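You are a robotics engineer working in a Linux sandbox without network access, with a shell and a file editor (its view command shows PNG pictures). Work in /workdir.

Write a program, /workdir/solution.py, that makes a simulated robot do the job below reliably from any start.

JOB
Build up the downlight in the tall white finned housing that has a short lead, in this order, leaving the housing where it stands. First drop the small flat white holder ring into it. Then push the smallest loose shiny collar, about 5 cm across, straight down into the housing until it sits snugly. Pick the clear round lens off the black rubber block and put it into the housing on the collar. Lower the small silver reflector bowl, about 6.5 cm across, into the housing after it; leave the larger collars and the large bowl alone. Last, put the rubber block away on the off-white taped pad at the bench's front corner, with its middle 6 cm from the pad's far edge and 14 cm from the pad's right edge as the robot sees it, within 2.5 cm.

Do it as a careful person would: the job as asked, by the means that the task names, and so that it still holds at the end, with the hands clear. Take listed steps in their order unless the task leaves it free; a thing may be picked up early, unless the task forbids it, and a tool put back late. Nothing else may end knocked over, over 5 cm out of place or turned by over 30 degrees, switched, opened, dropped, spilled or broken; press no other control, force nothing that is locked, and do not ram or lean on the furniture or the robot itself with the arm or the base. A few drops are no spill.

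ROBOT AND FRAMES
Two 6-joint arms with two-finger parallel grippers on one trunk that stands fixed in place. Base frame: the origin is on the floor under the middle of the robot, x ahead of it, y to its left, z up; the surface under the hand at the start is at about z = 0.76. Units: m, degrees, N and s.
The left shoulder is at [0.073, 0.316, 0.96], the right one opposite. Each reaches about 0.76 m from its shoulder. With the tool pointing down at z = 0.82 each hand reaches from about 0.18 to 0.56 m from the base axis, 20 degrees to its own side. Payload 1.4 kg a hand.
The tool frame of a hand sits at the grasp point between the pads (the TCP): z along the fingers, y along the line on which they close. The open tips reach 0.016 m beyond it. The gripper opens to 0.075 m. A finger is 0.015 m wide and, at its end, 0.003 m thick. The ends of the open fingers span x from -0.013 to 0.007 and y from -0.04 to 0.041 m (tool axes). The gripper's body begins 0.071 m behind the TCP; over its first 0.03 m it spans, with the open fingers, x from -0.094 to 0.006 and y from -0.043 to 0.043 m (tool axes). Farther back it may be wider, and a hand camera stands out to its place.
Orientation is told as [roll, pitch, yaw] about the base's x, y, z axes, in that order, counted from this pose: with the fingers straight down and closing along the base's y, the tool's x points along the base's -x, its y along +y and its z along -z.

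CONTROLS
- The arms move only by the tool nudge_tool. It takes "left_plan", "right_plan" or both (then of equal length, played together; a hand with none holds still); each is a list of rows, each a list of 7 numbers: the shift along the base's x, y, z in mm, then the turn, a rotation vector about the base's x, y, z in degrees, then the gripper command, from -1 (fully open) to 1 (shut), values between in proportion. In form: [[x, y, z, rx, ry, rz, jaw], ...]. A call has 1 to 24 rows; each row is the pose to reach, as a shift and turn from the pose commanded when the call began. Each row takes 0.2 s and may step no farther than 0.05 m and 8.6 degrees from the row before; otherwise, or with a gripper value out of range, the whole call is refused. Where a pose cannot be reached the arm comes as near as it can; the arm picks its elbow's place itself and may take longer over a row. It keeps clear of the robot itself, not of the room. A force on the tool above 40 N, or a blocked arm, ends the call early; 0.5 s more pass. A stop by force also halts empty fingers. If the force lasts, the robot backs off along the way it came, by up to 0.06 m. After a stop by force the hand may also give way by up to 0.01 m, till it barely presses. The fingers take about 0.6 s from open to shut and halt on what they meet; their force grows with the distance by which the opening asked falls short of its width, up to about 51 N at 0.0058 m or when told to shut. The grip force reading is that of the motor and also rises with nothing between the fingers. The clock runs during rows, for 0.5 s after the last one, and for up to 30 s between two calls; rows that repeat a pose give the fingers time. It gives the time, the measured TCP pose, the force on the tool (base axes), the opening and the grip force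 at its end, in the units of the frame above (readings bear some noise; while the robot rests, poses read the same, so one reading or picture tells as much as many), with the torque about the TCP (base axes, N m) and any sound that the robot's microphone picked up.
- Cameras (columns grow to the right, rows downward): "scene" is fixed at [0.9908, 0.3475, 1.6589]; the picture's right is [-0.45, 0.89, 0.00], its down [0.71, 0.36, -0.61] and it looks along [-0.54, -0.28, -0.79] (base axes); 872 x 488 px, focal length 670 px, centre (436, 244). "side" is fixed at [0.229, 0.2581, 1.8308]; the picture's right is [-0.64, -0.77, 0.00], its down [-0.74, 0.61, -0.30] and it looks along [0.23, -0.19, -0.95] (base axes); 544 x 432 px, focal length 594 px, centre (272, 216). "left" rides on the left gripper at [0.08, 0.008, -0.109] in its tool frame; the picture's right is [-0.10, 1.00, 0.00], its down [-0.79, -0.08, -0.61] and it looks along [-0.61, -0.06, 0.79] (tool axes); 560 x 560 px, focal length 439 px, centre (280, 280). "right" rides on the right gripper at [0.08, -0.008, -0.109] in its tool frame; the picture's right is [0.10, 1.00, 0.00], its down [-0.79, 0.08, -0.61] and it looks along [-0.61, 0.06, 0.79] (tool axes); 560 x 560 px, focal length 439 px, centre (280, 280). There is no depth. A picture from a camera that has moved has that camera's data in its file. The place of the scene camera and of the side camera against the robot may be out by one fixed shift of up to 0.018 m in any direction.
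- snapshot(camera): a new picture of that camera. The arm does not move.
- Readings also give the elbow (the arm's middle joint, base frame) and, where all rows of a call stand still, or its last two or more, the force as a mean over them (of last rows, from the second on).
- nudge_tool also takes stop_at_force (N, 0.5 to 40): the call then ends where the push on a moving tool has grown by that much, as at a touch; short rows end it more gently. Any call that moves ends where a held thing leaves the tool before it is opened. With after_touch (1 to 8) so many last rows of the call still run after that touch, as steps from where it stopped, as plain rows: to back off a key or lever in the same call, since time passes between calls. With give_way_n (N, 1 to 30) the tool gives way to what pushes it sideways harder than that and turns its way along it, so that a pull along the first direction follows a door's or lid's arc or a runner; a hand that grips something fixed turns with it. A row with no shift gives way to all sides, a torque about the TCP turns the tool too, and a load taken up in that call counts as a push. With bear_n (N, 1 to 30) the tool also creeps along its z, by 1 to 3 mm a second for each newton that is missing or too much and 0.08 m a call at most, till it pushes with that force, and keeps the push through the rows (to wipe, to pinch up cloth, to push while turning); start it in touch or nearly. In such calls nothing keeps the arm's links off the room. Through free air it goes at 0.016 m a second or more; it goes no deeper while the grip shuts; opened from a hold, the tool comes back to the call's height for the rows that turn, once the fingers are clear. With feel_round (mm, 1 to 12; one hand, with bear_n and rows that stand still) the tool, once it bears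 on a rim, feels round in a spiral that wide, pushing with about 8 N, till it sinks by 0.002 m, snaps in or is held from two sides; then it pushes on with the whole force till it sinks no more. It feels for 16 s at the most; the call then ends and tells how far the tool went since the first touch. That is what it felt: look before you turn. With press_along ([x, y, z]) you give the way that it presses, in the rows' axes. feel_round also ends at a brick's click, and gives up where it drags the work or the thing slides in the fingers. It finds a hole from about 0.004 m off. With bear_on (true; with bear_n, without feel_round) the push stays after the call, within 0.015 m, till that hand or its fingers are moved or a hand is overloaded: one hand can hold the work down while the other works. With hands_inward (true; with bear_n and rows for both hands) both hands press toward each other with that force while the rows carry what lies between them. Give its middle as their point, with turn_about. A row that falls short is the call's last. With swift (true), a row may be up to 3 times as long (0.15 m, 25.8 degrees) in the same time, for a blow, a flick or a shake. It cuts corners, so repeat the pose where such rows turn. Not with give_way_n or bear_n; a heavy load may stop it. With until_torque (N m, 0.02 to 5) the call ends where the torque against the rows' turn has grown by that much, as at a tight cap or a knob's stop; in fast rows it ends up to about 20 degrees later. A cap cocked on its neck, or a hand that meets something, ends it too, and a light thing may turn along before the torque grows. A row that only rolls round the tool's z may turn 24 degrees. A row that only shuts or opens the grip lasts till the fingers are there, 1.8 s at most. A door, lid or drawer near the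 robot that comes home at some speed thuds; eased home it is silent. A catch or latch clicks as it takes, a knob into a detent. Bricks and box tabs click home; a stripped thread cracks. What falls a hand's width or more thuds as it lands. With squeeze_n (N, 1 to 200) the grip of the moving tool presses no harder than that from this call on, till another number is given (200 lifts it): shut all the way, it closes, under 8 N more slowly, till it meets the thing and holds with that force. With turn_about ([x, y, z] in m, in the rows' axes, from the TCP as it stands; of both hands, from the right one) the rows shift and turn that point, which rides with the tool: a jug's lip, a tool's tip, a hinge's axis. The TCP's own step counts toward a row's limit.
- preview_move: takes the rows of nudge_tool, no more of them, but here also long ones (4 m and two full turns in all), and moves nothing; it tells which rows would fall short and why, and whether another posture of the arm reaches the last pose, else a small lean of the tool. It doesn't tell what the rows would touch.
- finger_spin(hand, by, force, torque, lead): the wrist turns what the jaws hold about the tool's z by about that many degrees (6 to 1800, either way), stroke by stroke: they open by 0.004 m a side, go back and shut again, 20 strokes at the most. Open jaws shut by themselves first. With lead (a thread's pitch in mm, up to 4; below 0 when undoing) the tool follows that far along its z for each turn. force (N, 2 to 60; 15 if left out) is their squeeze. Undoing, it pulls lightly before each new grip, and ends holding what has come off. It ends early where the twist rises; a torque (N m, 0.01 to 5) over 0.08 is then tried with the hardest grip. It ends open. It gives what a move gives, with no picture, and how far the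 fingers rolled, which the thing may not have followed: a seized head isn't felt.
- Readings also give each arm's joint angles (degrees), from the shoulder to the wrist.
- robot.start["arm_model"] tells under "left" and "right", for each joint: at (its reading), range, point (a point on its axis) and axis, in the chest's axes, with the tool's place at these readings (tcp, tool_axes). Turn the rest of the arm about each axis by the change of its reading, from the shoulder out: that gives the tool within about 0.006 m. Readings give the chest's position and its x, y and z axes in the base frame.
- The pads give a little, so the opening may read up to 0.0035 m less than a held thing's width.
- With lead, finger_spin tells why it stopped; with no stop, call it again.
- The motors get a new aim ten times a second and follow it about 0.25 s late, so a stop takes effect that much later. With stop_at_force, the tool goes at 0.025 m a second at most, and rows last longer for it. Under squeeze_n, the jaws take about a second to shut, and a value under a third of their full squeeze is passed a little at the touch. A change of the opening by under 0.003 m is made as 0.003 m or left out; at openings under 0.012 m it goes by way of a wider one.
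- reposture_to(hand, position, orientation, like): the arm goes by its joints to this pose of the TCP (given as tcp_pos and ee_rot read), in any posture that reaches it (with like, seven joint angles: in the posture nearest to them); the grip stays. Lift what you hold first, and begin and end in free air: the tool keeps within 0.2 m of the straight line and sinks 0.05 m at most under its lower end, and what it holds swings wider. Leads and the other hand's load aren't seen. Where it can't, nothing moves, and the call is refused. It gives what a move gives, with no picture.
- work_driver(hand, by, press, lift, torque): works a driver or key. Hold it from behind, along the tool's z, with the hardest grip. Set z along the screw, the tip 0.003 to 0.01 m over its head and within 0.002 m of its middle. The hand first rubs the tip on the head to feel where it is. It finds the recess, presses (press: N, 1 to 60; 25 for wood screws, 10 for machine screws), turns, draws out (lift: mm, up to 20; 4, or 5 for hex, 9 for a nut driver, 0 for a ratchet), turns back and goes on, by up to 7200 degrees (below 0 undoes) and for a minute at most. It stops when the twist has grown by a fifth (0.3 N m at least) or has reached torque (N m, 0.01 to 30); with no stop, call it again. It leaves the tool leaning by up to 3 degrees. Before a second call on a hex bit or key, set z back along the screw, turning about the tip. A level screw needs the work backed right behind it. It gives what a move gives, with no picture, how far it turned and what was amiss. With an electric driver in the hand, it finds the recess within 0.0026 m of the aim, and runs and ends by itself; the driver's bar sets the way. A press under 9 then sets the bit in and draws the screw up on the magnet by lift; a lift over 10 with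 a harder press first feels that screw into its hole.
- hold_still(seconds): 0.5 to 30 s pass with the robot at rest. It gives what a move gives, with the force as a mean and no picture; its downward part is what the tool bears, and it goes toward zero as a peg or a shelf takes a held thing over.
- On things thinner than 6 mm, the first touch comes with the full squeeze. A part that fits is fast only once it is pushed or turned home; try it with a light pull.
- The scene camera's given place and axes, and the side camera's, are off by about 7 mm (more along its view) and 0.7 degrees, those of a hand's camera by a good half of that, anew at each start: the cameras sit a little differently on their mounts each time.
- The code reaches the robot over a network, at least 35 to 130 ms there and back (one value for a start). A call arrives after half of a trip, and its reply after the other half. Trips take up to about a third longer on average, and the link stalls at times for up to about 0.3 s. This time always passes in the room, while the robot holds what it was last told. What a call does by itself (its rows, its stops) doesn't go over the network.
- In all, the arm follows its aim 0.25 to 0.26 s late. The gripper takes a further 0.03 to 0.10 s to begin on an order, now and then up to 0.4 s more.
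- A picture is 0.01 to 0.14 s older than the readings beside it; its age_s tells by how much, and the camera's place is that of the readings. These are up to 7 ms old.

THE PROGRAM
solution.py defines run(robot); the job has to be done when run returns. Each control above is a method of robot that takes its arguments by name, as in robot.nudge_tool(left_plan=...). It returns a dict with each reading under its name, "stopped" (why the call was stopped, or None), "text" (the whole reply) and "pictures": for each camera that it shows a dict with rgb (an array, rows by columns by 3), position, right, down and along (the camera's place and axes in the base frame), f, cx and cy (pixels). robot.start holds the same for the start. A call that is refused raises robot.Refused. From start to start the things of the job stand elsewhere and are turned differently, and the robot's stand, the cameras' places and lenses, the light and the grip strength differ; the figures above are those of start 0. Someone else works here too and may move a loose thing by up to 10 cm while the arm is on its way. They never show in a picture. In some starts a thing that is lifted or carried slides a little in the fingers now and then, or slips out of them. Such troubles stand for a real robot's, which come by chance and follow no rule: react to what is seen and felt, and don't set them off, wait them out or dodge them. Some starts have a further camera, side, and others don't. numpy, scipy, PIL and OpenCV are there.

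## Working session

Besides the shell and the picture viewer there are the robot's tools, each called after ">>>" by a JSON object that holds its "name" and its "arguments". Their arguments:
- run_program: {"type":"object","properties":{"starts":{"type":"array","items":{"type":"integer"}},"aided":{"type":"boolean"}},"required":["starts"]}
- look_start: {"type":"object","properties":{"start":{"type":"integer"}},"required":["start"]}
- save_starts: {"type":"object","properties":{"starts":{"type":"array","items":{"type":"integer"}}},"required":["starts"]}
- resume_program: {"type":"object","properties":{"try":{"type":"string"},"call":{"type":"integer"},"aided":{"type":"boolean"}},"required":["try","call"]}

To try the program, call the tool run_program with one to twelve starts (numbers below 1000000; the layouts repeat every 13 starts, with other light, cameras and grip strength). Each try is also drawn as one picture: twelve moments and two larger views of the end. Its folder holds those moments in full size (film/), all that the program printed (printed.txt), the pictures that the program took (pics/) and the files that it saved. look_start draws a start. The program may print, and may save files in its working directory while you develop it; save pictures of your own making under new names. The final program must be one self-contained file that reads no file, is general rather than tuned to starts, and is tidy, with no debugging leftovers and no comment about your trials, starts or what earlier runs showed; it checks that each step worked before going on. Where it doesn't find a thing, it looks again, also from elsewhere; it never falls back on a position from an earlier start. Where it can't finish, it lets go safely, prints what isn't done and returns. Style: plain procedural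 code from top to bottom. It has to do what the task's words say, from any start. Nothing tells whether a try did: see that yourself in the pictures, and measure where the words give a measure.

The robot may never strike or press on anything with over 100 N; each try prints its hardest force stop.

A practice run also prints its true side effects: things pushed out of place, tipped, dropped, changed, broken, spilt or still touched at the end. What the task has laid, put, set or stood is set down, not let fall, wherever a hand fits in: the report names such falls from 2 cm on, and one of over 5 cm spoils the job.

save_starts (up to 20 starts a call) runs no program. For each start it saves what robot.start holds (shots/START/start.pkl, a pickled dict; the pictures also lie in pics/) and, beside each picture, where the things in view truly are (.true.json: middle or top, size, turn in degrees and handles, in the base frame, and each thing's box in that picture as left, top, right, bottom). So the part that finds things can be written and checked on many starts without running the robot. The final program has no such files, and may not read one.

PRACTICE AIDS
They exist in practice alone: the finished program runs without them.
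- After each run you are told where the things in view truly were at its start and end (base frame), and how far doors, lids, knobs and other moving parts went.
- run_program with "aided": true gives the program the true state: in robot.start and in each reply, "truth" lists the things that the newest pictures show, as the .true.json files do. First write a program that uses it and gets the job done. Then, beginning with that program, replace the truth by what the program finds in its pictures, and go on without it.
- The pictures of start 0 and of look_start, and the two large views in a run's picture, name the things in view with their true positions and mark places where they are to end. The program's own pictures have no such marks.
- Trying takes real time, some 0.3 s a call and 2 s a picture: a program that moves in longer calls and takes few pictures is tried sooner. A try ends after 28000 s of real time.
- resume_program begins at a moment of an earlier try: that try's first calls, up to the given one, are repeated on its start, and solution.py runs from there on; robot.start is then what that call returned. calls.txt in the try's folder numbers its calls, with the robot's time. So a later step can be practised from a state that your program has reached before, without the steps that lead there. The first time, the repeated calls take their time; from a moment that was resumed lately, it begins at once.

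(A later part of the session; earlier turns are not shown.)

```bash
cd /workdir; cat dev/p3.py
```

```text
# ---------------------------------------------------------------- pictures

def as_view(picture):
    grey = cv2.GaussianBlur(np.asarray(picture["rgb"], np.float32).mean(2), (0, 0), 0.8)
    return dict(grey=grey, slopes=np.gradient(grey)[::-1], free=np.ones(grey.shape, np.uint8), f=picture["f"],
                centre=np.array([picture["cx"], picture["cy"]]) - 0.5, position=np.array(picture["position"], float),
                axes=np.array([picture["right"], picture["down"], picture["along"]], float))


def project(view, points):
    local = (points - view["position"]) @ view["axes"].T
    return view["centre"] + view["f"] * local[..., :2] / np.maximum(local[..., 2:], 1e-3)


def sample(image, pixels):
    return map_coordinates(image, [pixels[..., 1], pixels[..., 0]], order=1, mode="constant")


def cover(view, points, margin=5):
    """Marks the part of the picture that the hull of the points takes up as hidden."""
    hull = cv2.convexHull(np.clip(project(view, points), -3000, 3000).astype(np.int32))
    cv2.fillConvexPoly(view["free"], hull, 0)
    cv2.polylines(view["free"], [hull], True, 0, 2 * margin)


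def hide(view, name, top):
    """Returns the view without what the thing takes up in it."""
    view, thing = dict(view, free=view["free"].copy()), THINGS[name]
    cover(view, np.vstack([top + (thing["radius"] + 0.0015) * ring_of(16) - drop * UP for drop in (0, thing["height"])]), 2)
    return view


def hand_view(arm):
    """A picture from the hand, with the camera's pose corrected and the gripper masked."""
    view = as_view(arm["robot"].snapshot(camera=arm["side"])["pictures"][arm["side"]])
    position, rotation = view["position"] + view["axes"].T @ arm["camera"][0], view["axes"].T @ arm["camera"][1]
    tool = arm["lean"] @ rotation @ TOOL_DOWN
    view["position"] = position + arm["lean"] @ (view["position"] - position) + tool @ arm["mount"]
    view["axes"] = view["axes"] @ arm["lean"].T
    view.update(tcp=position, tool=tool, gap=float(reading(arm, "finger_gap")))
    for side in (-1, 1):
        for k in range(len(FINGER) - 1):
            cover(view, position + finger_corners(FINGER[k:k + 2], view["gap"], side) @ tool.T)
    cover(view, position + box([-0.094, 0.007], [-0.07, 0.07], [-0.052, -0.1]) @ tool.T)
    return view


def normals(view, points, tangents, outward):
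    pixels = project(view, points)
    along = project(view, points + 1e-4 * tangents) - pixels
    across = np.stack([along[:, 1], -along[:, 0]], 1) / (np.linalg.norm(along, axis=1)[:, None] + 1e-12)
    side = np.sum(across * (project(view, points + 1e-4 * outward) - pixels), 1)
    return pixels, across * np.sign(side)[:, None]


def nearest_edges(view, pixels, across, polarity, reach):
    """Looks along each normal for the nearest edge that runs the right way. Returns the edges and their strength."""
    offsets = np.arange(-reach - 0.25, reach + 0.3, 0.25)
    places = pixels[:, None] + offsets[:, None] * across[:, None]
    x, y = (sample(slope, places) for slope in view["slopes"])
    slope, skew = x * across[:, :1] + y * across[:, 1:], np.abs(x * across[:, 1:] - y * across[:, :1])
    slope = np.where(polarity[:, None] == 0, np.abs(slope), slope * polarity[:, None])
    before, peak, after = slope[:, :-2], slope[:, 1:-1], slope[:, 2:]
    strength = peak * (peak >= before) * (peak > after) * (skew[:, 1:-1] < 0.4 * peak)
    best = np.arange(len(pixels)), np.argmax(np.sqrt(np.clip(strength, 0, 12)) * np.exp(-(offsets[1:-1] / reach) ** 2), 1)
    fine = 0.5 * (before - after)[best] / np.minimum((before - 2 * peak + after)[best], -1e-6)
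    return pixels + (offsets[1:-1][best[1]] + 0.25 * np.clip(fine, -1, 1))[:, None] * across, strength[best]


def fit_edges(view, outline, guess, spread, reaches, slack=1.0):
    """Fits outline(values) -> (points, tangents, outward, polarity, visible) to the picture's edges.

    The rows of spread are the likely errors of the guess.
    Returns the values and the share of the visible outline that lies on an edge.
    """
    values, used = np.array(guess, float), np.zeros(len(spread))
    for reach in reaches:
        points, tangents, outward, polarity, visible = outline(values)
        pixels, across = normals(view, points, tangents, outward)
        seen = visible & (sample(view["free"], pixels) > 0)
        edges, strength = nearest_edges(view, pixels, across, polarity, reach)
        weight, scale = seen * np.clip(strength / 4 - 0.25, 0, 1), max(0.35, reach / 5)
        slopes = np.array([np.sum((project(view, outline(values + 0.01 * step)[0]) - pixels) * across, 1)
                           for step in spread]).T / 0.01
        miss, change = np.sum((pixels - edges) * across, 1), np.zeros(len(spread))
        for _ in range(5):
            robust = weight / (1 + ((miss + slopes @ change) / scale) ** 2) / (3 * scale) ** 2
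            change = np.linalg.solve(slopes.T @ (slopes * robust[:, None]) + np.eye(len(spread)),
                                     -slopes.T @ (robust * miss) - used)
        values, used = values + change @ spread, used + change
    good = seen & (strength > 2) & (np.abs(miss + slopes @ change) < slack)
    return values, good.sum() / max(seen.sum(), 0.4 * visible.sum(), 1)


def best_fit(view, outline, starts, shifts, spread):
    """Tries each start of an outline at every shift, and fits the few that match the picture's edges best."""
    x, y = view["slopes"]
    steep = np.hypot(x, y) + 1e-3
    strong, disc = np.clip(steep / 3 - 0.33, 0, 1) * view["free"], cv2.getStructuringElement(cv2.MORPH_ELLIPSE, (5, 5))
    facing = np.array([cv2.dilate(strong * np.clip(((x * a + y * b) / steep - 0.87) / 0.1, 0, 1), disc)
                       for a, b, _ in ring_of(16).tolist()])
    matches = []
    for start in starts:
        points, tangents, outward, polarity, visible = outline(start)
        keep = np.flatnonzero(visible)[::2]
        across = normals(view, points, tangents, outward)[1][keep] * np.where(polarity[keep] < 0, -1, 1)[:, None]
        way = np.round(np.arctan2(across[:, 1], across[:, 0]) * 8 / np.pi).astype(int) % 16
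        pixels = np.clip(np.round(project(view, points[keep] + shifts[:, None])), 0, np.array(x.shape[::-1]) - 1).astype(int)
        scores = np.maximum(*(facing[k, pixels[..., 1], pixels[..., 0]]
                              for k in (way, (way + 8 * (polarity[keep] == 0)) % 16))).mean(1)
        matches += [(scores[k], np.r_[start[:3] + shifts[k], start[3:]]) for k in np.argsort(-scores)[:3]]
    starts = [start for _, start in sorted(matches, key=lambda match: -match[0])[:8]] + starts[:1]
    return max((fit_edges(view, outline, start, spread, (5, 4, 3, 2, 2)) for start in starts), key=lambda fit: fit[1])


def calibrate_mount(arm, view):
    """Finds where the hand's camera sits from the outline of the open fingers."""
    rows = []
    for side in (-1, 1):
        corners = np.array([(-0.019, 0, -0.004), (0.001, 0, 0.016), (0.007, 0, 0.016), (0.007, 0.0025, 0.016),
                            (0.007, 0.0066, -0.004)])
        corners = (corners + [0, view["gap"] / 2, 0]) * [1, side, 1]
        outward = [(0, -side, 0), (0, -side, 0), (0, 0, 1), (0, side, 0)]
        for a, b, out, count in zip(corners, corners[1:], outward, (14, 4, 4, 14)):
            rows += [(a + (b - a) * (k + 0.5) / count, (b - a) / np.linalg.norm(b - a), out) for k in range(count)]
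    points, tangents, outward = (np.array(column) @ view["tool"].T for column in zip(*rows))
    ones = np.ones(len(points))

    def outline(shift):
        return view["tcp"] + points + shift, tangents, outward, ones, ones > 0

    view = dict(view, free=np.ones_like(view["free"]))
    side = np.arange(-12, 13) * 0.001
    shift, quality = best_fit(view, outline, [np.zeros(3)], box(side, side, side[::3]) @ view["axes"], 0.01 * np.eye(3))
    if quality > 0.6:
        arm["mount"] = arm["mount"] - view["tool"].T @ shift
    return quality > 0.6


def round_outline(view, thing, circles):
    """The circles of a round thing as a function of (place, tilt about x and y, unused yaw)."""
    spokes = ring_of(72)
    local = np.vstack([radius * spokes + height * UP for radius, height, _ in circles])
    outward = np.vstack([spokes] * len(circles))
    tangents = np.cross(UP, outward)
    polarity = np.repeat([circle[2] for circle in circles], len(spokes))

    def outline(values):
        rotation = turn([values[3], values[4], 0])
        points = values[:3] + local @ rotation.T
        rays, visible = (view["position"] - points) @ rotation, np.ones(len(local), bool)
        for height, radius in thing.get("solid", []):
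            passing = local + rays * ((height - local[:, 2]) / rays[:, 2])[:, None]
            visible &= (height <= local[:, 2]) | (np.hypot(*passing.T[:2]) > radius + 0.001)
        return points, tangents @ rotation.T, outward @ rotation.T, polarity, visible

    return outline


def block_outline(view):
    """The silhouette of the block as a function of (place, tilt about x and y, yaw)."""
    rows = []
    for along, first, second in (np.roll(np.eye(3), k, 0) for k in range(3)):
        for a, b in ((first, second), (first, -second), (-first, second), (-first, -second)):
            rows += [((a + b + share * along) * (BLOCK - 0.001) / 2 - BLOCK * UP / 2, along, a, b)
                     for share in np.linspace(-0.85, 0.85, int(along @ BLOCK / 0.0025))]
    columns = [np.array(column) for column in zip(*rows)]

    def outline(values):
        rotation = turn([values[3], values[4], 0]) @ turn([0, 0, values[5]])
        local, tangents, a, b = (column @ rotation.T for column in columns)
        rays = view["position"] - values[:3] - local
        return values[:3] + local, tangents, a + b, np.ones(len(a)), np.sum(rays * a, 1) * np.sum(rays * b, 1) < 0

    return outline


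def outlines_of(view, name):
    if name == "block":
        return [block_outline(view)]
    thing = THINGS[name]
    return [round_outline(view, thing, thing[face]) for face in ("circles", "underside") if face in thing]


def best_of(fits):
    """The best fit of a thing: its place, its tilt, its yaw and how much of its outline fits."""
    values, quality = max(fits, key=lambda fit: fit[1])
    return dict(top=values[:3], tilt=np.r_[values[3:5], 0], yaw=values[5], quality=quality)


def measure_standing(view, name, guess, span, depth=0.016, tilt=3.0):
    """Fits a thing that stands about level, within span of a guess across the line of sight and depth in height."""
    distance = np.linalg.norm(guess - view["position"])
    sight, pitch = (guess - view["position"]) / distance, 3.5 * distance / view["f"]
    steep = min(sight[2], -0.3)
    side, along = (np.arange(-round(extent / step), round(extent / step) + 1) * step
                   for extent, step in ((span, pitch), (-depth / steep, 0.008)))
    level = view["axes"][:2] - np.outer(view["axes"][:2, 2] / steep, sight)
    shifts = box(side, side, along) @ np.vstack([level, sight])
    starts = [np.r_[guess, 0, 0, yaw] for yaw in (range(-90, 90, 6) if name == "block" else [0])]
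    spread = np.diag([0.02, 0.02, max(depth, 0.0003), tilt, tilt, 10])
    return best_of(best_fit(view, outline, starts, shifts, spread) for outline in outlines_of(view, name))


def posts_yaw(view, collar):
    """The yaw at which the fingers close along the line of the collar's posts. None if their tops and sides don't show."""
    spokes, drops, scores = ring_of(12), np.outer(np.arange(0.0015, 0.009, 0.001), UP), []
    nudges = box([-1, 0, 1], [-1, 0, 1], [0])[:, None, :2]
    for yaw in range(0, 360, 2):
        top = collar + turn([0, 0, yaw]) @ [0, POSTS_APART / 2, 0]
        flank = np.cross(UP, top - view["position"]) / level_distance(top, view["position"])
        outward = np.vstack([spokes, [flank] * len(drops), [-flank] * len(drops)])
        points = top + POST_RADIUS * outward - np.vstack([0 * spokes, drops, drops])
        pixels, across = normals(view, points, np.vstack([np.cross(UP, spokes), drops, drops]), outward)
        x, y = (sample(slope, pixels + nudges) for slope in view["slopes"])
        facing = (x * across[:, 0] + y * across[:, 1]) / np.maximum(np.hypot(x, y), 3)
        # The tops are lighter than what lies round them.
        facing[:, :len(spokes)] = np.minimum(facing[:, :len(spokes)], 0)
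        scores.append((facing ** 4).mean(1).max())
    both = np.reshape(scores, (2, -1)).mean(0)
    return 2.0 * both.argmax() if both.max() > 0.5 else None


def measure_inside(view, housing, name):
    """Fits a part on its seat, as seen through the housing's mouth. Returns how far off the middle it lies, or None."""
    upright, mouth = turn(housing["tilt"]), np.zeros_like(view["free"])
    cv2.fillConvexPoly(mouth, project(view, housing["top"] + MOUTH * ring_of(36) @ upright.T).astype(np.int32), 1)
    view, seat = dict(view, free=view["free"] & mouth), housing["top"] - THINGS[name]["seat"] * upright @ UP
    if name == "reflector":
        # Its outline is much like the lens's, but its light side covers the dark gap round the collar.
        part = measure_standing(view, name, seat, 0.005, depth=0.001, tilt=2.0)
        bands = (project(view, housing["top"] - 0.02 * UP + radius * ring_of(72)) for radius in (0.027, 0.0335))
        inner, outer = (np.median(sample(view["grey"], band)[sample(view["free"], band) > 0]) for band in bands)
        there = inner > outer
    else:
        part = measure_standing(view, name, seat, 0.016 if name == "ring" else 0.012, depth=0.004)
        there = part["quality"] > (0.7 if name == "lens" else 0.45)
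    if there and name == "collar":
        # The bare ring has edges that pass for the collar's.
        ring = housing["top"] - THINGS["ring"]["seat"] * upright @ UP
        there = measure_standing(view, "ring", ring, 0.016, depth=0.004)["quality"] < 0.66
    return upright.T @ (part["top"] - seat) * FLAT if there else None


def measure_held(view, name, guess, axis, enough):
    """Fits a thing in the fingers. Unless enough of it fits as before, it has shifted with the pads or slid down them."""
    closing, outlines = view["tool"][:, 1], outlines_of(view, name)
    before = np.r_[guess, turn_onto(UP, axis)[:2], np.degrees(np.arctan2(-closing[0], closing[1]))]
    still = np.diag([1e-4, 1e-4, 1e-4, 0.2, 0.2, 3])
    found = best_of((before, fit_edges(view, outline, before, still, (2, 2), 1.5)[1]) for outline in outlines)
    if found["quality"] > enough:
        return found
    # Too little of the flat parts shows to tell their distance from the camera, so they keep their place outward.
    ways, spread = np.array([closing, UP, np.cross(closing, UP)]), np.diag([0.002, 0.002, 0.002, 1.5, 1.5, 3.0])
    spread[:3, :3] = ways * [[0.002], [0.002], [0.00015 if name in ("ring", "lens") else 0.002]]
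    shifts = box(np.arange(-3, 4), np.arange(-6, 4), [0]) @ ways * 0.001
    return best_of(best_fit(view, outline, [before], shifts, spread) for outline in outlines)


def top_view(view, image, low, size, height, cell):
    """The picture as seen from straight above, for things at the given height."""
    x, y = np.mgrid[:size[0], :size[1]] * cell
    pixels = project(view, np.stack([x + low[0], y + low[1], np.full(x.shape, height)], -1)).astype(np.float32)
    return cv2.remap(image, pixels[..., 0], pixels[..., 1], cv2.INTER_LINEAR)


def search(view, name, top, low, high, cell=0.0015):
    """Places between two corners where the picture looks like the thing, as (score, place), the best first."""
    size, layers, total = tuple(int(n) for n in (np.subtract(high, low) / cell)), {}, 0
    fineness = cell * view["f"] / (view["position"][2] - top)
    grey = cv2.GaussianBlur(view["grey"], (0, 0), max(0.1, 0.3 * fineness))
    for cue, radius, height, width, weight in THINGS[name]["looks"]:
        if height not in layers:
            light = cv2.GaussianBlur(np.log(top_view(view, grey, low, size, top + height, cell) + 15), (0, 0), 0.6)
            free = cv2.erode(top_view(view, view["free"], low, size, top + height, cell), np.ones((5, 5)))
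            dark = np.minimum((cv2.morphologyEx(light, cv2.MORPH_CLOSE, np.ones((47, 47))) - light) / 0.4, 1)
            layers[height] = dark, np.array(np.gradient(light)), free.astype(np.float32)
        dark, slopes, free = layers[height]
        half = int((radius + 3 * width) / cell) + 2
        spokes = np.mgrid[-half:half + 1, -half:half + 1].astype(np.float32)
        length = np.maximum(np.hypot(*spokes), 1e-3)
        band = np.exp(-0.5 * ((length * cell - radius) / width) ** 2)
        band /= band.sum()
        steep = np.hypot(*slopes)
        pairs = dict(edge=zip(slopes / np.maximum(steep, 0.05), band * spokes / length),
                     busy=[(np.minimum(steep / 0.08, 1), band)], dark=[(dark, band)])[cue]
        share = cv2.filter2D(free, -1, band, borderType=cv2.BORDER_CONSTANT)
        value = sum(cv2.filter2D(image * free, -1, kernel, borderType=cv2.BORDER_CONSTANT) for image, kernel in pairs)
        total = total + np.where(share > 0.35, weight * value / np.maximum(share, 0.7 if cue == "edge" else 0.1), -9)
    peaks = np.argwhere((total == maximum_filter(total, 25)) & (total > 0.45))
    return sorted(((float(total[tuple(peak)]), np.r_[low + peak * cell, top]) for peak in peaks), key=lambda p: -p[0])


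def pad_goal(view):
    """Where the block belongs as this picture has it, from the pad's far and right edges; None if they don't show."""
    low, size, cell = np.array([0.05, -0.65]), (190, 250), 0.004
    free = top_view(view, view["free"], low, size, PAD_TOP, cell).astype(np.float32)
    light = np.log(top_view(view, view["grey"], low, size, PAD_TOP, cell) + 15)
    light = np.clip(light - np.median(light[free > 0]), -0.1, 0.5) * free
    grid, matches = np.moveaxis(np.mgrid[-60:61, -60:61] * cell, 0, -1), []
    for yaw in range(-30, 31, 5):
        beyond = (np.abs(grid @ turn([0, 0, yaw])[:2, :2]) - PAD / 2).max(-1)
        inner, outer = (beyond < 0) & (beyond > -0.04), (beyond > 0) & (beyond < 0.03)
        score = cv2.filter2D(light, -1, (inner / inner.sum() - outer / outer.sum()).astype(np.float32))
        matches.append((score.max(), *(low + cell * np.array(np.unravel_index(score.argmax(), size))), yaw))
    score, *guess = max(matches)
    shares = np.linspace(-0.9, 0.9, 50)[:, None]
    outward = np.repeat([[1.0, 0, 0], [0, -1.0, 0], [0, 1.0, 0]], len(shares), 0)
    tangents = np.cross(UP, outward)
    unit = outward + np.vstack([shares] * 3) * tangents

    def outline(values):
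        rotation = turn([0, 0, values[2]])
        points = np.r_[values[:2], PAD_TOP] + unit * np.r_[PAD[0], values[3], 0] / 2 @ rotation.T
        return points, tangents @ rotation.T, outward @ rotation.T, -np.ones(len(unit)), np.ones(len(unit), bool)

    values, quality = fit_edges(view, outline, np.r_[guess, PAD[1]], np.diag([0.02, 0.02, 5, 0.015]), (8, 6, 4, 3, 2), 1.5)
    if score < 0.12 or quality < 0.45:
        return None
    return np.r_[values[:2], PAD_TOP] + turn([0, 0, values[2]]) @ ([PAD[0] / 2, -values[3] / 2, 0] + FROM_PAD_EDGES)
```

```bash
cd /workdir; sed -n 1,330p dev/p4.py
```

```text
# ---------------------------------------------------------------- finding things

def fixed_views(site):
    """New pictures from the fixed cameras, shifted to agree with what the hand has measured."""
    views = {}
    for camera, shift in site["shifts"].items():
        views[camera] = as_view(site["robot"].snapshot(camera=camera)["pictures"][camera])
        views[camera]["position"] += shift
    return views


def levels(name):
    """The heights at which the top of a loose thing can be."""
    top = BENCH + THINGS[name]["height"]
    return [top + BLOCK[2], top] if name == "lens" else [top]


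def sightings(view, name, low, high):
    """Places between two corners where a loose thing seems to stand, as (score, place), the best first."""
    hits = [hit for top in levels(name) for hit in search(view, name, top, low, high)]
    if name == "block":
        # Much else is as dark as the block, so its outline has to decide.
        depth, tilt = (0.016, 1.5) if "tcp" in view else (0.0, 0.01)
        fits = [measure_standing(view, name, place, 0.015, depth, tilt) for _, place in hits[:8]]
        hits = [(fit["quality"], fit["top"]) for fit in fits if fit["quality"] > 0.55]
    return sorted(hits, key=lambda hit: -hit[0])


def survey(site, views):
    """Lists where each thing still on the bench may be, the likeliest place first, and notes the clear cases."""
    places, taken = {}, []
    for name in site["loose"]:
        hits = [hit for view in views for hit in sightings(view, name, *WORK_AREA)]
        places[name] = []
        for score, place in sorted(hits, key=lambda hit: -hit[0]):
            near = min(level_distance(place, site[side]["shoulder"]) for side in site["hands"][name]) < REACH
            if near and all(level_distance(place, other) > 0.035 for other in places[name] + taken):
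                if score > 0.8 and not places[name]:
                    taken.append(place)
                    if name not in site["places"] or level_distance(place, site["places"][name]) > 0.025:
                        site["places"][name] = place
                places[name].append(place)
    return places


def confirm(arm, view, name, guess, span, level=True, enough=0.62):
    """Measures a standing thing from the hand. As it stands level, its seeming tilt tells how the hand leans."""
    found = measure_standing(view, name, guess, span, tilt=4.0 if level else 1.5)
    if name == "collar":
        found["yaw"] = posts_yaw(view, found["top"])
    correction = turn(-found["tilt"])
    found["top"] = view["tcp"] + correction @ (found["top"] - view["tcp"])
    # A larger thing of the same shape fits too, but seems to float above the bench.
    floating = min(abs(found["top"][2] - top) for top in levels(name)) / np.linalg.norm(found["top"] - view["position"])
    if found["quality"] < (0.75 if name == "block" else enough) or floating > 0.17:
        return None
    if level:
        arm["lean"] = correction @ arm["lean"]
    return found


def bench_view(arm):
    """The hand's picture without what it holds."""
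    view = hand_view(arm)
    if not arm["calibrated"] and view["gap"] > 0.05 and not arm["load"]:
        arm["calibrated"] = calibrate_mount(arm, view)
        view = hand_view(arm) if arm["calibrated"] else view
    return hide(view, arm["load"]["name"], load_top(arm)) if arm["load"] else view


def locate(arm, site, name):
    """Finds a thing on the bench, moving the hand to one outlook after another till it shows. None if it doesn't."""
    for outlook in OUTLOOKS:
        if outlook:
            with suppress(arm["robot"].Refused):
                look_at(arm, arm["shoulder"] * FLAT + turn([0, 0, outlook[0] * arm["inward"]]) @ [outlook[1], 0, BENCH + 0.1])
        views = list(fixed_views(site).values()) + ([bench_view(arm)] if outlook else [])
        for place in survey(site, views)[name][:2]:
            if level_distance(place, arm["shoulder"]) > REACH:
                continue
            with suppress(arm["robot"].Refused):
                look_at(arm, place)
            view = bench_view(arm)
            hits = sightings(view, name, np.maximum(place[:2] - 0.17, WORK_AREA[0]), place[:2] + 0.17)
            for guess, span in [(near, 0.006) for _, near in hits[:2]] + [(place, 0.035)]:
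                found = confirm(arm, view, name, guess, span, level=name == "housing")
                if found:
                    site["places"][name] = found["top"]
                    return found
    return None


def register(site, housing):
    """Shifts the fixed cameras so that they see the housing where the hand has measured it."""
    for camera, view in fixed_views(site).items():
        hits = search(view, "housing", levels("housing")[0], housing[:2] - 0.11, housing[:2] + 0.11)
        if hits and level_distance(hits[0][1], housing) < 0.05:
            site["shifts"][camera] = site["shifts"][camera] + (housing - hits[0][1]) * FLAT


# ---------------------------------------------------------------- picking up and setting down

def grip_attitude(arm, site, name, top, yaw, tilt, swings):
    """The attitude nearest to the wished one that the arm reaches and that keeps the hand off the other things."""
    depth, gap = THINGS[name]["grip"][:2]
    others = [(site["places"][other], THINGS[other]["radius"]) for other in site["loose"]
              if other != name and other in site["places"]]
    options = []
    for swing in swings:
        for change in (0, -6, 6, -12, 12, 18):
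            rotation = attitude(yaw + swing, tilt + change)
            points = top - depth * UP + hand_points(gap, rotation)
            room = min([np.maximum(np.hypot(*(points - place).T[:2]) - radius, points[:, 2] - place[2] - 0.008).min()
                        for place, radius in others] + [1.0])
            options.append((abs(swing) / 30 + abs(change) / 4 + max(0, 0.012 - room) * 800, rotation))
    for _, rotation in sorted(options, key=lambda option: option[0]):
        if inverse(arm, top + 0.036 * UP, rotation)[1] and inverse(arm, top - depth * UP, rotation)[1]:
            return rotation
    raise RuntimeError(f"the {name} is out of reach")


def holds(arm, name):
    return abs(reading(arm, "finger_gap") - THINGS[name]["grip"][3]) < 0.0027


def load_top(arm):
    tip, rotation = tip_pose(arm)
    return tip + rotation @ arm["load"]["offset"]


def see_load(arm, view, enough=0.4):
    """Measures how the held thing sits in the fingers: its top and its axis, both in the hand's frame."""
    load, (tip, rotation) = arm["load"], tip_pose(arm)
    if not holds(arm, load["name"]):
        raise RuntimeError(f"the {load['name']} is no longer in the fingers")
    found = measure_held(view, load["name"], load_top(arm), rotation @ load["axis"], enough)
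    if found["quality"] < 0.3:
        raise RuntimeError(f"the {load['name']} sits badly in the fingers")
    if load["name"] == "ring":
        # Taken off the bench, it sits at the very ends of the fingers. If it seems higher, it is farther along the sight.
        sight = found["top"] - view["position"]
        found["top"] = found["top"] + sight * min(0.0, tip[2] + 0.004 - found["top"][2]) / sight[2]
    load.update(offset=rotation.T @ (found["top"] - tip), axis=rotation.T @ turn(found["tilt"]) @ UP)


def see_below(arm, name, top, allowed):
    """Measures a thing that is expected right under the hand."""
    found = confirm(arm, bench_view(arm), name, top, 0.025)
    if not found or level_distance(found["top"], top) > allowed or not arm["calibrated"]:
        raise RuntimeError(f"the {name} is not to be seen under the hand")
    return found


def take(arm, site, name, found, tilt):
    """Picks a thing up, looking at it anew at each stage of the way down, and checks that it came along."""
    depth, entry, grip, held = THINGS[name]["grip"]
    top, yaw, swings = found["top"], bearing(arm, found["top"]), (0, 20, -20, 40, -40, 65, -65, 90, -90)
    tilt = max(tilt, least_tilt(arm, top))
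    on_block = name == "lens" and top[2] > BENCH + BLOCK[2] / 2 + 0.003
    set_gap(arm, max(entry, 0.052))
    if on_block:
        found = measure_standing(hide(bench_view(arm), "lens", top), "block", top - 0.003 * UP, 0.016, 0.004, 1.0)
    if name == "collar":
        travel(arm, top + 0.036 * UP, grip_attitude(arm, site, name, top, yaw, tilt, swings))
        found = see_below(arm, name, top, 0.025)
        top = found["top"]
        if found["yaw"] is None:
            raise RuntimeError("the collar's posts are not to be seen")
    if on_block or name in ("collar", "block"):
        yaw, swings = yaw + (found["yaw"] - yaw + 90) % 180 - 90, (0,) if name == "collar" else (0, 12, -12)
    rotation = grip_attitude(arm, site, name, top, yaw, tilt, swings)
    ahead, wedge = THINGS[name].get("ahead", 0.0) * np.cross(rotation[:, 1], UP), rotation @ attitude(0, -UPRIGHT) @ UP
    travel(arm, top + 0.036 * UP, rotation)
    for height, allowed in ((0.011, 0.025), (-depth, 0.012)):
        top = see_below(arm, name, top, allowed)["top"]
        if entry < 0.052 and height > 0:
            set_gap(arm, entry)
        tip = top + ahead + height * wedge / wedge[2]
        move(arm, tip, rotation)
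        settle(arm, tip, 0.002, tries=3)
    set_gap(arm, grip, squeeze_n=THINGS[name]["squeeze"])
    for _ in range(3):
        # The reflector is held from inside. The fingers taper, so their opening tells if they are deep enough to hold it firmly.
        shallow = reading(arm, "finger_gap") - held
        if name == "reflector" and 0.0015 < abs(shallow) < 0.007:
            tip = tip * FLAT + (tip_pose(arm)[0][2] - shallow) * UP
            set_gap(arm, entry)
            trim(arm, tip - tip_pose(arm)[0])
            set_gap(arm, grip)
    if not holds(arm, name):
        set_gap(arm, entry)
        raise RuntimeError(f"the fingers missed the {name}")
    tip, facing = tip_pose(arm)
    arm["load"] = dict(name=name, offset=facing.T @ (top - tip), axis=facing.T @ UP, origin=top, rotation=facing, tilt=tilt)
    move(arm, tip + 0.02 * UP, rotation)
    see_load(arm, hand_view(arm), enough=1.0)


def release(arm, gap):
    """Lets the load go. Fingers that jam against a wall close again and, if they still hold it, open a little higher."""
    held = reading(arm, "finger_gap")
    for _ in range(4):
        set_gap(arm, gap)
        if reading(arm, "finger_gap") < min(gap - 0.0008, held + 0.006):
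            set_gap(arm, held - 0.004)
        if abs(reading(arm, "finger_gap") - held) > 0.002:
            arm["load"] = None
            return
        trim(arm, 0.003 * UP)
    raise RuntimeError(f"the fingers would not let go of the {arm['load']['name']}")


def set_down(arm, top, rotation):
    load = arm["load"]
    travel(arm, top + 0.04 * UP - rotation @ load["offset"], rotation)
    see_load(arm, hand_view(arm))
    tip = top - rotation @ load["offset"]
    move(arm, tip + 0.015 * UP, rotation)
    settle(arm, tip + 0.015 * UP, 0.002, tries=2)
    touch_down(arm, tip[2] - 0.03)
    release(arm, THINGS[load["name"]]["grip"][1])
    rise(arm)


def let_go(arm):
    """Frees the hand after a mishap: what it still holds goes back to where it was taken from."""
    load = arm["load"]
    for _ in range(8):
        # Fingers that have lost their load take a while to shut.
        gap = reading(arm, "finger_gap")
        arm["reply"] = arm["robot"].hold_still(seconds=1.0)
        if abs(reading(arm, "finger_gap") - gap) < 0.0006:
            break
    try:
        if load and abs(reading(arm, "finger_gap") - THINGS[load["name"]]["grip"][2]) > 0.0015:
            tip = load["origin"] - load["rotation"] @ load["offset"]
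            if level_distance(tip, tip_pose(arm)[0]) > 0.012 or tip_pose(arm)[0][2] > tip[2] + 0.05:
                travel(arm, tip + 0.04 * UP, load["rotation"])
            touch_down(arm, tip[2] + 0.002)
            release(arm, THINGS[load["name"]]["grip"][1])
    except (RuntimeError, arm["robot"].Refused) as trouble:
        print("while setting it back:", trouble)
    arm["load"] = None
    for _ in range(3):
        with suppress(RuntimeError, arm["robot"].Refused):
            rise(arm)
            set_gap(arm, FULL_GAP)
            return


# ---------------------------------------------------------------- the housing

def depth_that_fits(gap, rotation, aside, room):
    """How far under the rim the fingertips can go, aside of its middle, while the widening fingers keep some room."""
    points = hand_points(gap, rotation) + aside * FLAT
    radii = np.hypot(*points.T[:2])
    return points[(radii > MOUTH - room) & (radii < THINGS["housing"]["radius"] + 0.008), 2].min()


def waist(arm):
    """Where the held part is widest: the middle of its lowest circle."""
    load = arm["load"]
    return load_top(arm) + min(height for _, height, _ in THINGS[load["name"]]["circles"]) * tip_pose(arm)[1] @ load["axis"]


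def see_rim(arm, site, view, span):
    """Measures the housing's rim anew. Returns whether it showed."""
    found = confirm(arm, view, "housing", site["places"]["housing"], span, enough=0.5)
    if found:
        site["places"]["housing"] = found["top"]
    return bool(found)


def line_up(arm, site, aside, within, dip=0):
    """Brings the held part just over the housing's mouth: centred but for aside, and level but for a dip away from aside."""
    load, rotation = arm["load"], None
    height, dipped = THINGS[load["name"]]["height"], turn(dip * np.cross(aside, UP) / (np.linalg.norm(aside) + 1e-9))
    hover = height + THINGS[load["name"]]["radius"] * np.radians(dip) + 0.006
    for _ in range(12):
        if rotation is None:
            rim = site["places"]["housing"]
            rotation = usual = dipped @ attitude(bearing(arm, rim), least_tilt(arm, rim, load["tilt"] + dip) - dip)
            travel(arm, rim + (hover + 0.01) * UP - rotation @ load["offset"], rotation)
        view = hand_view(arm)
        see_load(arm, view)
        if not see_rim(arm, site, hide(view, load["name"], load_top(arm)), 0.02):
            if not locate(arm, site, "housing"):
                raise RuntimeError("the housing is not to be seen")
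            rotation = None
            continue
        (tip, facing), rim = tip_pose(arm), site["places"]["housing"]
        righting = turn_onto(facing @ load["axis"], dipped @ UP)
        miss = (rim + aside - waist(arm)) * FLAT + (rim[2] + hover - load_top(arm)[2]) * UP
        righted, askew = turn(righting) @ facing, np.linalg.norm(righting) / (2 if height < 0.01 else 1)
        if askew > 4 and np.linalg.norm(turn_between(usual, righted)) < 25 and inverse(arm, tip + 0.01 * UP, righted)[1]:
            rotation = righted
            move(arm, rim + (hover + 0.004) * UP - rotation @ load["offset"], rotation)
        elif askew > 8:
            raise RuntimeError(f"the {load['name']} hangs askew")
        elif np.linalg.norm(miss) > 0.012:
            move(arm, tip + miss, rotation)
        elif not -0.005 < miss[2] < 0.003:
            trim(arm, miss)
        elif np.hypot(*miss[:2]) > within:
            trim(arm, miss * FLAT)
        else:
            return
    raise RuntimeError(f"the {load['name']} would not line up with the housing")


def sink_loose(arm, site, aside, within):
    """Takes a part with play down to its seat, or as far as the fingers fit, and centres it there by the camera."""
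    load, (tip, rotation) = arm["load"], tip_pose(arm)
    thing, offset = THINGS[load["name"]], rotation @ load["offset"]
    clear = thing.get("clear", 0.0)
    depth = min(thing["seat"] + offset[2] - clear,
                depth_that_fits(max(thing["loosen"], thing["grip"][3]), rotation, aside - offset, 0.002))
    move(arm, tip * FLAT + (site["places"]["housing"][2] - depth + max(0.003, clear)) * UP, rotation)
    # Joints that still strain toward their aims would shift as the fingers open.
    relax(arm)
    for attempt in range(12):
        if not see_rim(arm, site, hand_view(arm), 0.008):
            return False
        rim = site["places"]["housing"]
        miss, above = (rim + aside - waist(arm)) * FLAT, tip_pose(arm)[0][2] - rim[2] + depth
        if abs(above - 0.001) > 0.003 + 0.0004 * attempt:
            trim(arm, miss - above * UP)
            relax(arm)
        elif np.linalg.norm(miss) > within * (1 + attempt / 6):
            trim(arm, miss)
```

```bash
cd /workdir; sed -n 330,582p dev/p4.py; cat dev/hooks.py; cat dev/x53.py
```

```text
            trim(arm, miss)
        else:
            return True
    return False


def sink_close(arm, site, aside):
    """Takes a part that barely fits down to its seat. Returns whether it got there.

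    Its low edge dips into the mouth and is drawn back against the wall, which centres it. Then it is levelled.
    """
    load, rim = arm["load"], site["places"]["housing"]
    for _ in range(3):
        if waist(arm)[2] > rim[2] + 0.0075:
            trim(arm, rim + 0.0065 * UP + aside - waist(arm))
    trim(arm, (rim - 0.004 * aside / np.linalg.norm(aside) - waist(arm)) * FLAT)
    for _ in range(2):
        if waist(arm)[2] > rim[2] - 0.007:
            trim(arm, (rim[2] - 0.011 - waist(arm)[2]) * UP)
    if waist(arm)[2] > rim[2] - 0.007:
        return False
    facing = tip_pose(arm)[1]
    level = turn(turn_onto(facing @ load["axis"], UP)) @ facing
    seat = rim - THINGS[load["name"]]["seat"] * UP - level @ load["offset"]
    move(arm, seat + 0.014 * UP, level)
    trim(arm, seat + 0.002 * UP - tip_pose(arm)[0])
    touch_down(arm, seat[2] - 0.006)
    return tip_pose(arm)[0][2] < seat[2] + 0.0045


def put_in(arm, site, name):
    """Takes the held part down into the housing, lets it go there and draws the fingers out."""
    for swerve in SWERVES:
        if name == "reflector":
            aside = 0.0025 * turn([0, 0, bearing(arm, site["places"]["housing"]) + swerve])[:, 0]
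            line_up(arm, site, aside, 0.0015, DIP)
            sunk = sink_close(arm, site, aside)
        else:
            # The collar's skirt has to pass over the ring, wherever that lies, and has little play round it.
            farthest, within = (0.006, 0.0005) if name == "collar" else (0.002, 0.001)
            line_up(arm, site, np.zeros(3), 0.0025)
            sunk = sink_loose(arm, site, clipped(site["aside"], farthest), within)
        if not holds(arm, name):
            raise RuntimeError(f"the {name} is no longer in the fingers")
        if sunk:
            if name == "lens":
                # It has to land softly to stay on the collar's narrow top.
                (tip, rotation), rim = tip_pose(arm), site["places"]["housing"]
                touch_down(arm, rim[2] + 0.002 - depth_that_fits(THINGS[name]["loosen"], rotation, tip - rim, 0.0))
            release(arm, THINGS[name]["loosen"])
            if name == "ring":
                set_gap(arm, 0.0)
                if reading(arm, "finger_gap") > 0.01:
                    set_gap(arm, THINGS[name]["loosen"])
            rise(arm, site["places"]["housing"][2] + 0.015)
            return
    raise RuntimeError(f"the {name} would not go into the housing")


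def reach_in(arm, site, aside, depth, gap=0.0):
    """Brings the fingertips just over a place in the housing, and returns that place."""
    rim = site["places"]["housing"]
    rotation = attitude(bearing(arm, rim), least_tilt(arm, rim))
    set_gap(arm, gap)
    travel(arm, rim + 0.012 * UP, rotation)
    for height, span in ((0.008, 0.02), (0.003, 0.008)):
        if not see_rim(arm, site, hand_view(arm), span):
            raise RuntimeError("the housing is not to be seen")
        place = site["places"]["housing"] + aside - depth * UP
        if height > 0.005:
            move(arm, place + height * UP, rotation)
        settle(arm, place + height * UP, 0.0015, tries=3)
    return place


def press_collar(arm, site, aside):
    """Pushes the collar straight down with the shut fingertips, as long as they stay on its top."""
    top = reach_in(arm, site, aside, THINGS["collar"]["seat"])
    for force in PUSHES:
        push_down(arm, force)
        if level_distance(tip_pose(arm)[0], top) > 0.009:
            break
    relax(arm)
    rise(arm, site["places"]["housing"][2] + 0.015)


def centre_ring(arm, site, aside):
    """Draws the ring to the middle by its hole. This deep, the fingers nearly fill the mouth and can't go far aside."""
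    rim, depth = site["places"]["housing"], THINGS["ring"]["seat"]
    middle = turn([0, 0, bearing(arm, rim)])[:, 0] * depth * np.radians(least_tilt(arm, rim) - UPRIGHT)
    start = middle + clipped(aside - middle, 0.007)
    touch_down(arm, reach_in(arm, site, start, depth)[2] - 0.008)
    tip, rotation = tip_pose(arm)
    end = middle - clipped(0.3 * aside + middle, 0.007)
    move(arm, tip + end - start + 0.0005 * UP, rotation)
    rise(arm, site["places"]["housing"][2] + 0.015)


def centre_collar(arm, site, aside, sideways):
    """Straddles the collar's cone and shoves it sideways to the middle, with the ring under it."""
    top = reach_in(arm, site, aside, THINGS["collar"]["seat"], THINGS["collar"]["loosen"])
    settle(arm, top - 0.005 * UP, 0.0015, tries=3)
    goal = aside - (aside @ sideways + CONE_PLAY * np.sign(aside @ sideways)) * sideways
    for _ in range(3):
        see_rim(arm, site, hand_view(arm), 0.008)
        miss = (site["places"]["housing"] + goal - tip_pose(arm)[0]) * FLAT
        if np.linalg.norm(miss) < 0.001:
            break
        trim(arm, miss)
    rise(arm, site["places"]["housing"][2] + 0.015)


def look_inside(arm, site, name):
    """Looks down into the housing. Returns how far off the middle the part lies there, or None if it doesn't."""
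    for _ in range(2):
        look_at(arm, site["places"]["housing"], into=True)
        view = hand_view(arm)
        housing = measure_standing(view, "housing", site["places"]["housing"], 0.035)
        if housing["quality"] > 0.5:
            return measure_inside(view, housing, name)
        if not locate(arm, site, "housing"):
            break
    raise RuntimeError("the housing is not to be seen")


def build_in(arm, site, name):
    """Gets one part onto its seat, looking into the housing after each step for what is still to do."""
    pressed, drags = False, 0
    for attempt in range(TRIES):
        try:
            aside = look_inside(arm, site, name) if attempt else None
            sideways = turn([0, 0, bearing(arm, site["places"]["housing"])])[:, 1]
            if aside is None:
                found = locate(arm, site, name)
                if not found:
                    return False
                tilt = max(least_tilt(arm, site["places"]["housing"]), least_tilt(arm, found["top"]))
                take(arm, site, name, found, tilt)
                site["places"].pop(name)
                put_in(arm, site, name)
            elif name == "ring" and drags < 2 and np.linalg.norm(aside) > THINGS[name]["astray"]:
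                drags += 1
                centre_ring(arm, site, aside)
            elif name == "collar" and drags < 2 and not pressed and abs(aside @ sideways) > THINGS[name]["astray"]:
                # Its posts stand to either side, and one of them would be in the reflector's way.
                drags += 1
                centre_collar(arm, site, aside, sideways)
            elif name == "collar" and not pressed:
                press_collar(arm, site, aside)
                pressed = True
            else:
                site["aside"] = aside
                site["loose"].remove(name)
                return True
        except (RuntimeError, arm["robot"].Refused) as trouble:
            print(f"{name}: {trouble}")
            let_go(arm)
    return False


# ---------------------------------------------------------------- the block

def block_and_goal(views):
    """The block's place and its goal on the pad, as the mean over the pictures that show both. None for what doesn't show."""
    goals, pairs = [], []
    for view in views:
        goal = pad_goal(view)
        if goal is None:
            continue
        goals.append(goal)
        # Nothing else on the pad is dark, so less of the block has to show there.
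        hits = [place for score, place in sightings(view, "block", *WORK_AREA)
                if score > 0.75 or level_distance(place, goal) < 0.04]
        if hits:
            pairs.append((hits[0], goal))
    if pairs:
        return np.mean(pairs, 0)
    return None, np.mean(goals, 0) if goals else None


def look_at_pad(site):
    """Looks with the fixed cameras. If the pad doesn't show, the right arm makes way and the left hand looks too."""
    left, right = site["left"], site["right"]
    block, goal = block_and_goal(fixed_views(site).values())
    if goal is not None:
        return block, goal
    rest(right, joint_angles(right)[0])
    travel(left, left["shoulder"] * FLAT + turn([0, 0, -55]) @ [0.38, 0, BENCH + 0.25], attitude(-55, 20))
    view = bench_view(left)
    rest(left, -30)
    return block_and_goal([view, *fixed_views(site).values()])


def put_block_away(site):
    """Carries the block to the pad, measures where it has come to lie and moves it again till that is right."""
    left, right = site["left"], site["right"]
    site["loose"].append("block")
    rest(left, -30)
    for _ in range(TRIES):
        block, goal = look_at_pad(site)
        if goal is None:
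            return False
        if block is not None and level_distance(block, goal) < 0.015:
            return True
        arm, shoulder = (left, -30) if least_tilt(left, goal) < 42 else (right, 40)
        try:
            if arm is right and joint_angles(arm)[0] < 20:
                rest(arm, joint_angles(arm)[0])
                rest(arm, shoulder)
            found = locate(arm, site, "block")
            if not found or block is None and level_distance(found["top"], goal) < 0.015:
                rest(arm, shoulder)
                return bool(found)
            tilt = max(least_tilt(arm, goal), least_tilt(arm, found["top"]))
            take(arm, site, "block", found, tilt)
            origin = arm["load"]["origin"]
            if block is None or level_distance(origin, block) > 0.03:
                block = origin * FLAT + levels("block")[0] * UP
            set_down(arm, goal + origin - block + BLOCK[2] * UP, attitude(bearing(arm, goal), tilt))
        except (RuntimeError, arm["robot"].Refused) as trouble:
            print(f"block: {trouble}")
            let_go(arm)
        rest(arm, shoulder)
    return False


# ---------------------------------------------------------------- the job

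def run(robot):
    left, right = new_arm(robot, "left"), new_arm(robot, "right")
    left["inward"], right["inward"] = -1, 1
    site = dict(robot=robot, left=left, right=right, places={}, aside=np.zeros(3),
                loose=["housing", "ring", "reflector", "lens", "collar"],
                hands={name: ["left", "right"] if name == "block" else ["left"] for name in THINGS},
                shifts={camera: np.zeros(3) for camera in ("scene", "side") if camera in robot.start["pictures"]})
    to_do = PARTS + ["block"]
    try:
        if tip_pose(right)[0][1] > -0.25:
            rest(right, joint_angles(right)[0])
        housing = locate(left, site, "housing")
        if housing:
            register(site, housing["top"])
            while to_do and (put_block_away(site) if to_do[0] == "block" else build_in(left, site, to_do[0])):
                to_do.pop(0)
    except (RuntimeError, ValueError, robot.Refused) as trouble:
        print("stopped:", trouble)
    if to_do:
        for arm in (left, right):
            if arm["load"] or arm is left:
                let_go(arm)
        print("not done:", ", ".join(to_do))
    else:
        print("done")


# ======== development hooks
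import pickle, time as _time, traceback
np.set_printoptions(precision=1,suppress=True,linewidth=200)
LOG=[]; _R={}
import builtins
_DBG=open('dbg.txt','w')
def print(*a):
    builtins.print(*a,file=_DBG,flush=True)
    if not str(a[0]).startswith((' ','>','<')): builtins.print(*[str(x)[:90] for x in a])
NM=dict(housing='downlight housing',ring='holder ring',collar='reflector collar',lens='lens',reflector='reflector',block='rubber block')
_as_view=as_view
def as_view(picture):
    v=_as_view(picture); v['jpg']=cv2.imencode('.png',np.asarray(picture['rgb'],'u1'))[1]; v['id']=_R['n']=_R.get('n',0)+1; return v
def _logged(fn):
    f0=globals()[fn]
    def g(view,name,guess,*a,**k):
        f=f0(view,name,guess,*a,**k)
        import sys; who=sys._getframe(1).f_code.co_name.replace('measure_inside','look_inside')
        t=_R.get('T',{}).get(NM[name]); e=''
        if t and t.get('foot_top_z'): e=(f['top']-np.r_[t['centre'][:2],t['foot_top_z'][0]+THINGS[name]['height']])*1e3
        print(f'   [{len(LOG)}] {who} {name}',f['top']*1e3,'d',(f['top']-guess)*1e3,'tilt',f['tilt'][:2],'yaw %.0f'%f['yaw'] if name=='block' else '','q %.2f'%f['quality'],'err',e)
        LOG.append(dict(tag=who+' '+name,name=name,fn=fn,found=dict(f),args=(guess,*a),kw=k,truth=_R.get('T'),call=_R['calls'],view={k:(np.packbits(v) if k=='free' else v) for k,v in view.items() if k not in('grey','slopes')}))
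        return f
    globals()[fn]=g
_logged('measure_standing'); _logged('measure_held')
_drive=drive
def _state(arm,tag):
    T=_R.get('T',{}); h=T.get(NM['housing']); n=_R.get('part'); t=T.get(NM.get(n)); s=''
    if h: s+=' H %s t%s'%(np.array(h['centre'])*1e3,h.get('tilt'))
    if h and t: s+=' %s-H %s bot %.0f t%s'%(n[:3],(np.array(t['centre'])-h['centre'])[:2]*1e3,t['foot_top_z'][0]*1e3,t.get('tilt'))
    print('      .',_R['calls'],tag,'tip',tip_pose(arm)[0]*1e3,'F',reading(arm,'wrist_force'),'gap %.1f/%.0f'%(reading(arm,'finger_gap')*1e3,reading(arm,'gripper_force')),s.replace('. ',' ').replace('.]',']'))
def drive(arm,aim):
    import sys; who=sys._getframe(2).f_code.co_name+'<'+sys._getframe(3).f_code.co_name
    if arm['load']: _R['part']=arm['load']['name']
    try: _drive(arm,aim)
    finally: _state(arm,who)
_set_gap=set_gap
def set_gap(arm,gap,**k):
    _set_gap(arm,gap,**k); _state(arm,'gap>%.1f'%(gap*1e3))
def _wrap(fn,after=None):
    f=globals()[fn]
    def g(*a,**k):
        arm=a[0] if 'side' in a[0] else a[0]['left']
        print(f"> {fn} {[x for x in a[1:] if isinstance(x,(str,int,float))]} t={arm['reply']['time']} call={_R['calls']}")
        try: r=f(*a,**k)
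        except Exception as e:
            print('< raised',fn,repr(e)); raise
        if after: after(arm,a,r)
        return r
    globals()[fn]=g
def _tip(arm,a,r): print('<  tip',tip_pose(arm)[0]*1e3,'gap',reading(arm,'finger_gap')*1e3,'F',reading(arm,'wrist_force'),r if r is None or isinstance(r,(bool,np.bool_)) else (r['off']*1e3,r['tilt']) if isinstance(r,dict) else r*1e3)
for _f in ('locate','take','put_in','let_go','set_down','build_in','put_block_away','line_up','sink_loose','sink_close','centre_ring','centre_collar'): _wrap(_f)
for _f in ('press_collar','look_inside','touch_down','calibrate_mount'): _wrap(_f,_tip)
_release=release
def release(arm,gap):
    load=arm['load']; print('  release',load['name'],'top',load_top(arm)*1e3,'off',tip_pose(arm)[1]@load['offset']*1e3); _truth(arm,load['name']); _release(arm,gap); _truth(arm,load['name'])
def _truth(arm,n):
    if 'truth' in arm['reply']:
        T={x['name']:x for x in arm['reply']['truth']}
        print('  TRUE',[(k,t['centre'],t.get('tilt'),t.get('foot_top_z')) for k in (n,'housing') for t in [T.get(NM[k])] if t])
_bg=block_and_goal
def block_and_goal(views):
    r=_bg(views); print('  block/goal',[None if x is None else x*1e3 for x in r]); return r
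class _Count:
    def __init__(s,r): s.r=r
    def __getattr__(s,k):
        a=getattr(s.r,k)
        if k in ('start','Refused'): return a
        def g(**kw):
            _R['calls']+=1; _R['pics']+=k=='snapshot'; o=a(**kw)
            if 'truth' in o: _R['T']={x['name']:x for x in o['truth']}
            if o['stopped']: print('  STOPPED',k,o['stopped'],o['text'][-200:].replace('\n',' | ') if 0 else '')
            for l in o['text'].split('\n'):
                if 'sound' in l.lower() or 'click' in l or 'thud' in l: print('  SOUND',l[:150])
            if kw.get('bear_n'): print('  bear',o['left_tcp_pos'],o['left_wrist_force'],o['stopped'],[l for l in o['text'].split('\n') if not l.startswith(('left','right','chest','time','truth'))])
            return o
        return g
_run=run
def run(robot):
    _R.update(calls=0,pics=0); t=_time.time()
    try: _run(_Count(robot))
    finally:
        pickle.dump(LOG,open('log.pkl','wb'))
        print('calls',_R['calls'],'pics',_R['pics'],'real %.0f s'%(_time.time()-t),'cpu %.0f'%_time.process_time())

def _run(robot):
    left, right = new_arm(robot, "left"), new_arm(robot, "right")
    left["inward"], right["inward"] = -1, 1
    site = dict(robot=robot, left=left, right=right, places={}, aside=np.zeros(3),loose=["housing"],
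                hands={name: ["left", "right"] if name == "block" else ["left"] for name in THINGS},shifts={camera: np.zeros(3) for camera in ("scene", "side") if camera in robot.start["pictures"]})
    register(site,locate(left, site, "housing")['top'])
    global TRIES; TRIES=3
    builtins.print(put_block_away(site))
```

```bash
cd /workdir; cp dev/final_v13.py solution.py; ls -d runs/* | tail -40; ls runs/*start1050 runs/*start1052 | head -60
```

```text
runs/101_start254
runs/101_start255
runs/102_start260
runs/102_start264
runs/102_start266
runs/102_start267
runs/102_start273
runs/102_start277
runs/103_start1034
runs/103_start1035
runs/103_start1036
runs/103_start1037
runs/103_start1038
runs/103_start1039
runs/103_start1040
runs/103_start1041
runs/103_start1042
runs/103_start1043
runs/103_start1044
runs/103_start1045
runs/104_start1046
runs/104_start1047
runs/104_start1048
runs/104_start1049
runs/104_start1050
runs/104_start1052
runs/104_start1053
runs/104_start1054
runs/104_start1055
runs/105_start1050
runs/105_start1052
runs/106_start1050
runs/107_start1052
runs/107_start135
runs/107_start17
runs/107_start178
runs/107_start25
runs/107_start273
runs/107_start29
runs/107_start33
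runs/104_start1050:
calls.txt
film
film.png
pics
printed.txt
solution.py

runs/104_start1052:
calls.txt
film
film.png
pics
printed.txt
solution.py

runs/105_start1050:
calls.txt
dbg.txt
film
film.png
log.pkl
pics
printed.txt
solution.py

runs/105_start1052:
calls.txt
dbg.txt
film
film.png
log.pkl
pics
printed.txt
solution.py

runs/106_start1050:
calls.txt
dbg.txt
film
film.png
log.pkl
printed.txt
solution.py

runs/107_start1052:
calls.txt
dbg.txt
film
film.png
log.pkl
pics
printed.txt
solution.py
```

```bash
cd /workdir; cat runs/104_start1050/printed.txt; ls runs/104_start1050/pics | tail -50 | tr '\n' ' '; echo; cat runs/104_start1052/printed.txt; ls runs/104_start1052/pics | tr '\n' ' '
```

```text
block: the block is not to be seen under the hand
block: the block is not to be seen under the hand
block: the block is not to be seen under the hand
block: the block is not to be seen under the hand
block: the block is not to be seen under the hand
block: the block is not to be seen under the hand
block: the block is not to be seen under the hand
block: the block is not to be seen under the hand
block: the block is not to be seen under the hand
block: the block is not to be seen under the hand
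not done: block
375_right.json 375_right.png 383_scene.json 383_scene.png 384_side.json 384_side.png 385_scene.json 385_scene.png 386_side.json 386_side.png 390_right.json 390_right.png 394_right.json 394_right.png 402_scene.json 402_scene.png 403_side.json 403_side.png 404_scene.json 404_scene.png 405_side.json 405_side.png 409_right.json 409_right.png 413_right.json 413_right.png 421_scene.json 421_scene.png 422_side.json 422_side.png 423_scene.json 423_scene.png 424_side.json 424_side.png 428_right.json 428_right.png 432_right.json 432_right.png 439_scene.json 439_scene.png 440_side.json 440_side.png 441_scene.json 441_scene.png 442_side.json 442_side.png 446_right.json 446_right.png 450_right.json 450_right.png 
ring: the ring sits badly in the fingers
ring: stopped (left hand): the held thing left the tool; the commanded pose is now the measured one
ring: stopped (left hand): the held thing left the tool; the commanded pose is now the measured one
not done: ring, collar, lens, reflector, block
000_left.json 000_left.png 000_right.json 000_right.png 000_scene.json 000_scene.png 000_side.json 000_side.png 003_scene.json 003_scene.png 004_side.json 004_side.png 007_left.json 007_left.png 008_left.json 008_left.png 009_scene.json 009_scene.png 010_side.json 010_side.png 011_scene.json 011_scene.png 012_side.json 012_side.png 015_left.json 015_left.png 020_left.json 020_left.png 023_left.json 023_left.png 028_left.json 028_left.png 039_left.json 039_left.png 040_scene.json 040_scene.png 041_side.json 041_side.png 044_left.json 044_left.png 049_left.json 049_left.png 051_left.json 051_left.png 063_left.json 063_left.png 064_scene.json 064_scene.png 065_side.json 065_side.png 068_left.json 068_left.png 073_left.json 073_left.png 076_left.json 076_left.png 081_left.json 081_left.png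 089_left.json 089_left.png 090_scene.json 090_scene.png 091_side.json 091_side.png 095_left.json 095_left.png 099_scene.json 099_scene.png 100_side.json 100_side.png 101_left.json 101_left.png 104_scene.json 104_scene.png 105_side.json 105_side.png 106_left.json 106_left.png 111_left.json 111_left.png 116_scene.json 116_scene.png 117_side.json 117_side.png 118_left.json 118_left.png 124_left.json 124_left.png 129_scene.json 129_scene.png 130_side.json 130_side.png 131_left.json 131_left.png 137_left.json 137_left.png 140_scene.json 140_scene.png 141_side.json 141_side.png 142_left.json 142_left.png 145_left.json 145_left.png 149_scene.json 149_scene.png 150_side.json 150_side.png 151_left.json 151_left.png 154_left.json 154_left.png 159_scene.json 159_scene.png 160_side.json 160_side.png 161_left.json 161_left.png 164_scene.json 164_scene.png 165_side.json 165_side.png 166_left.json 166_left.png 171_left.json 171_left.png 
```

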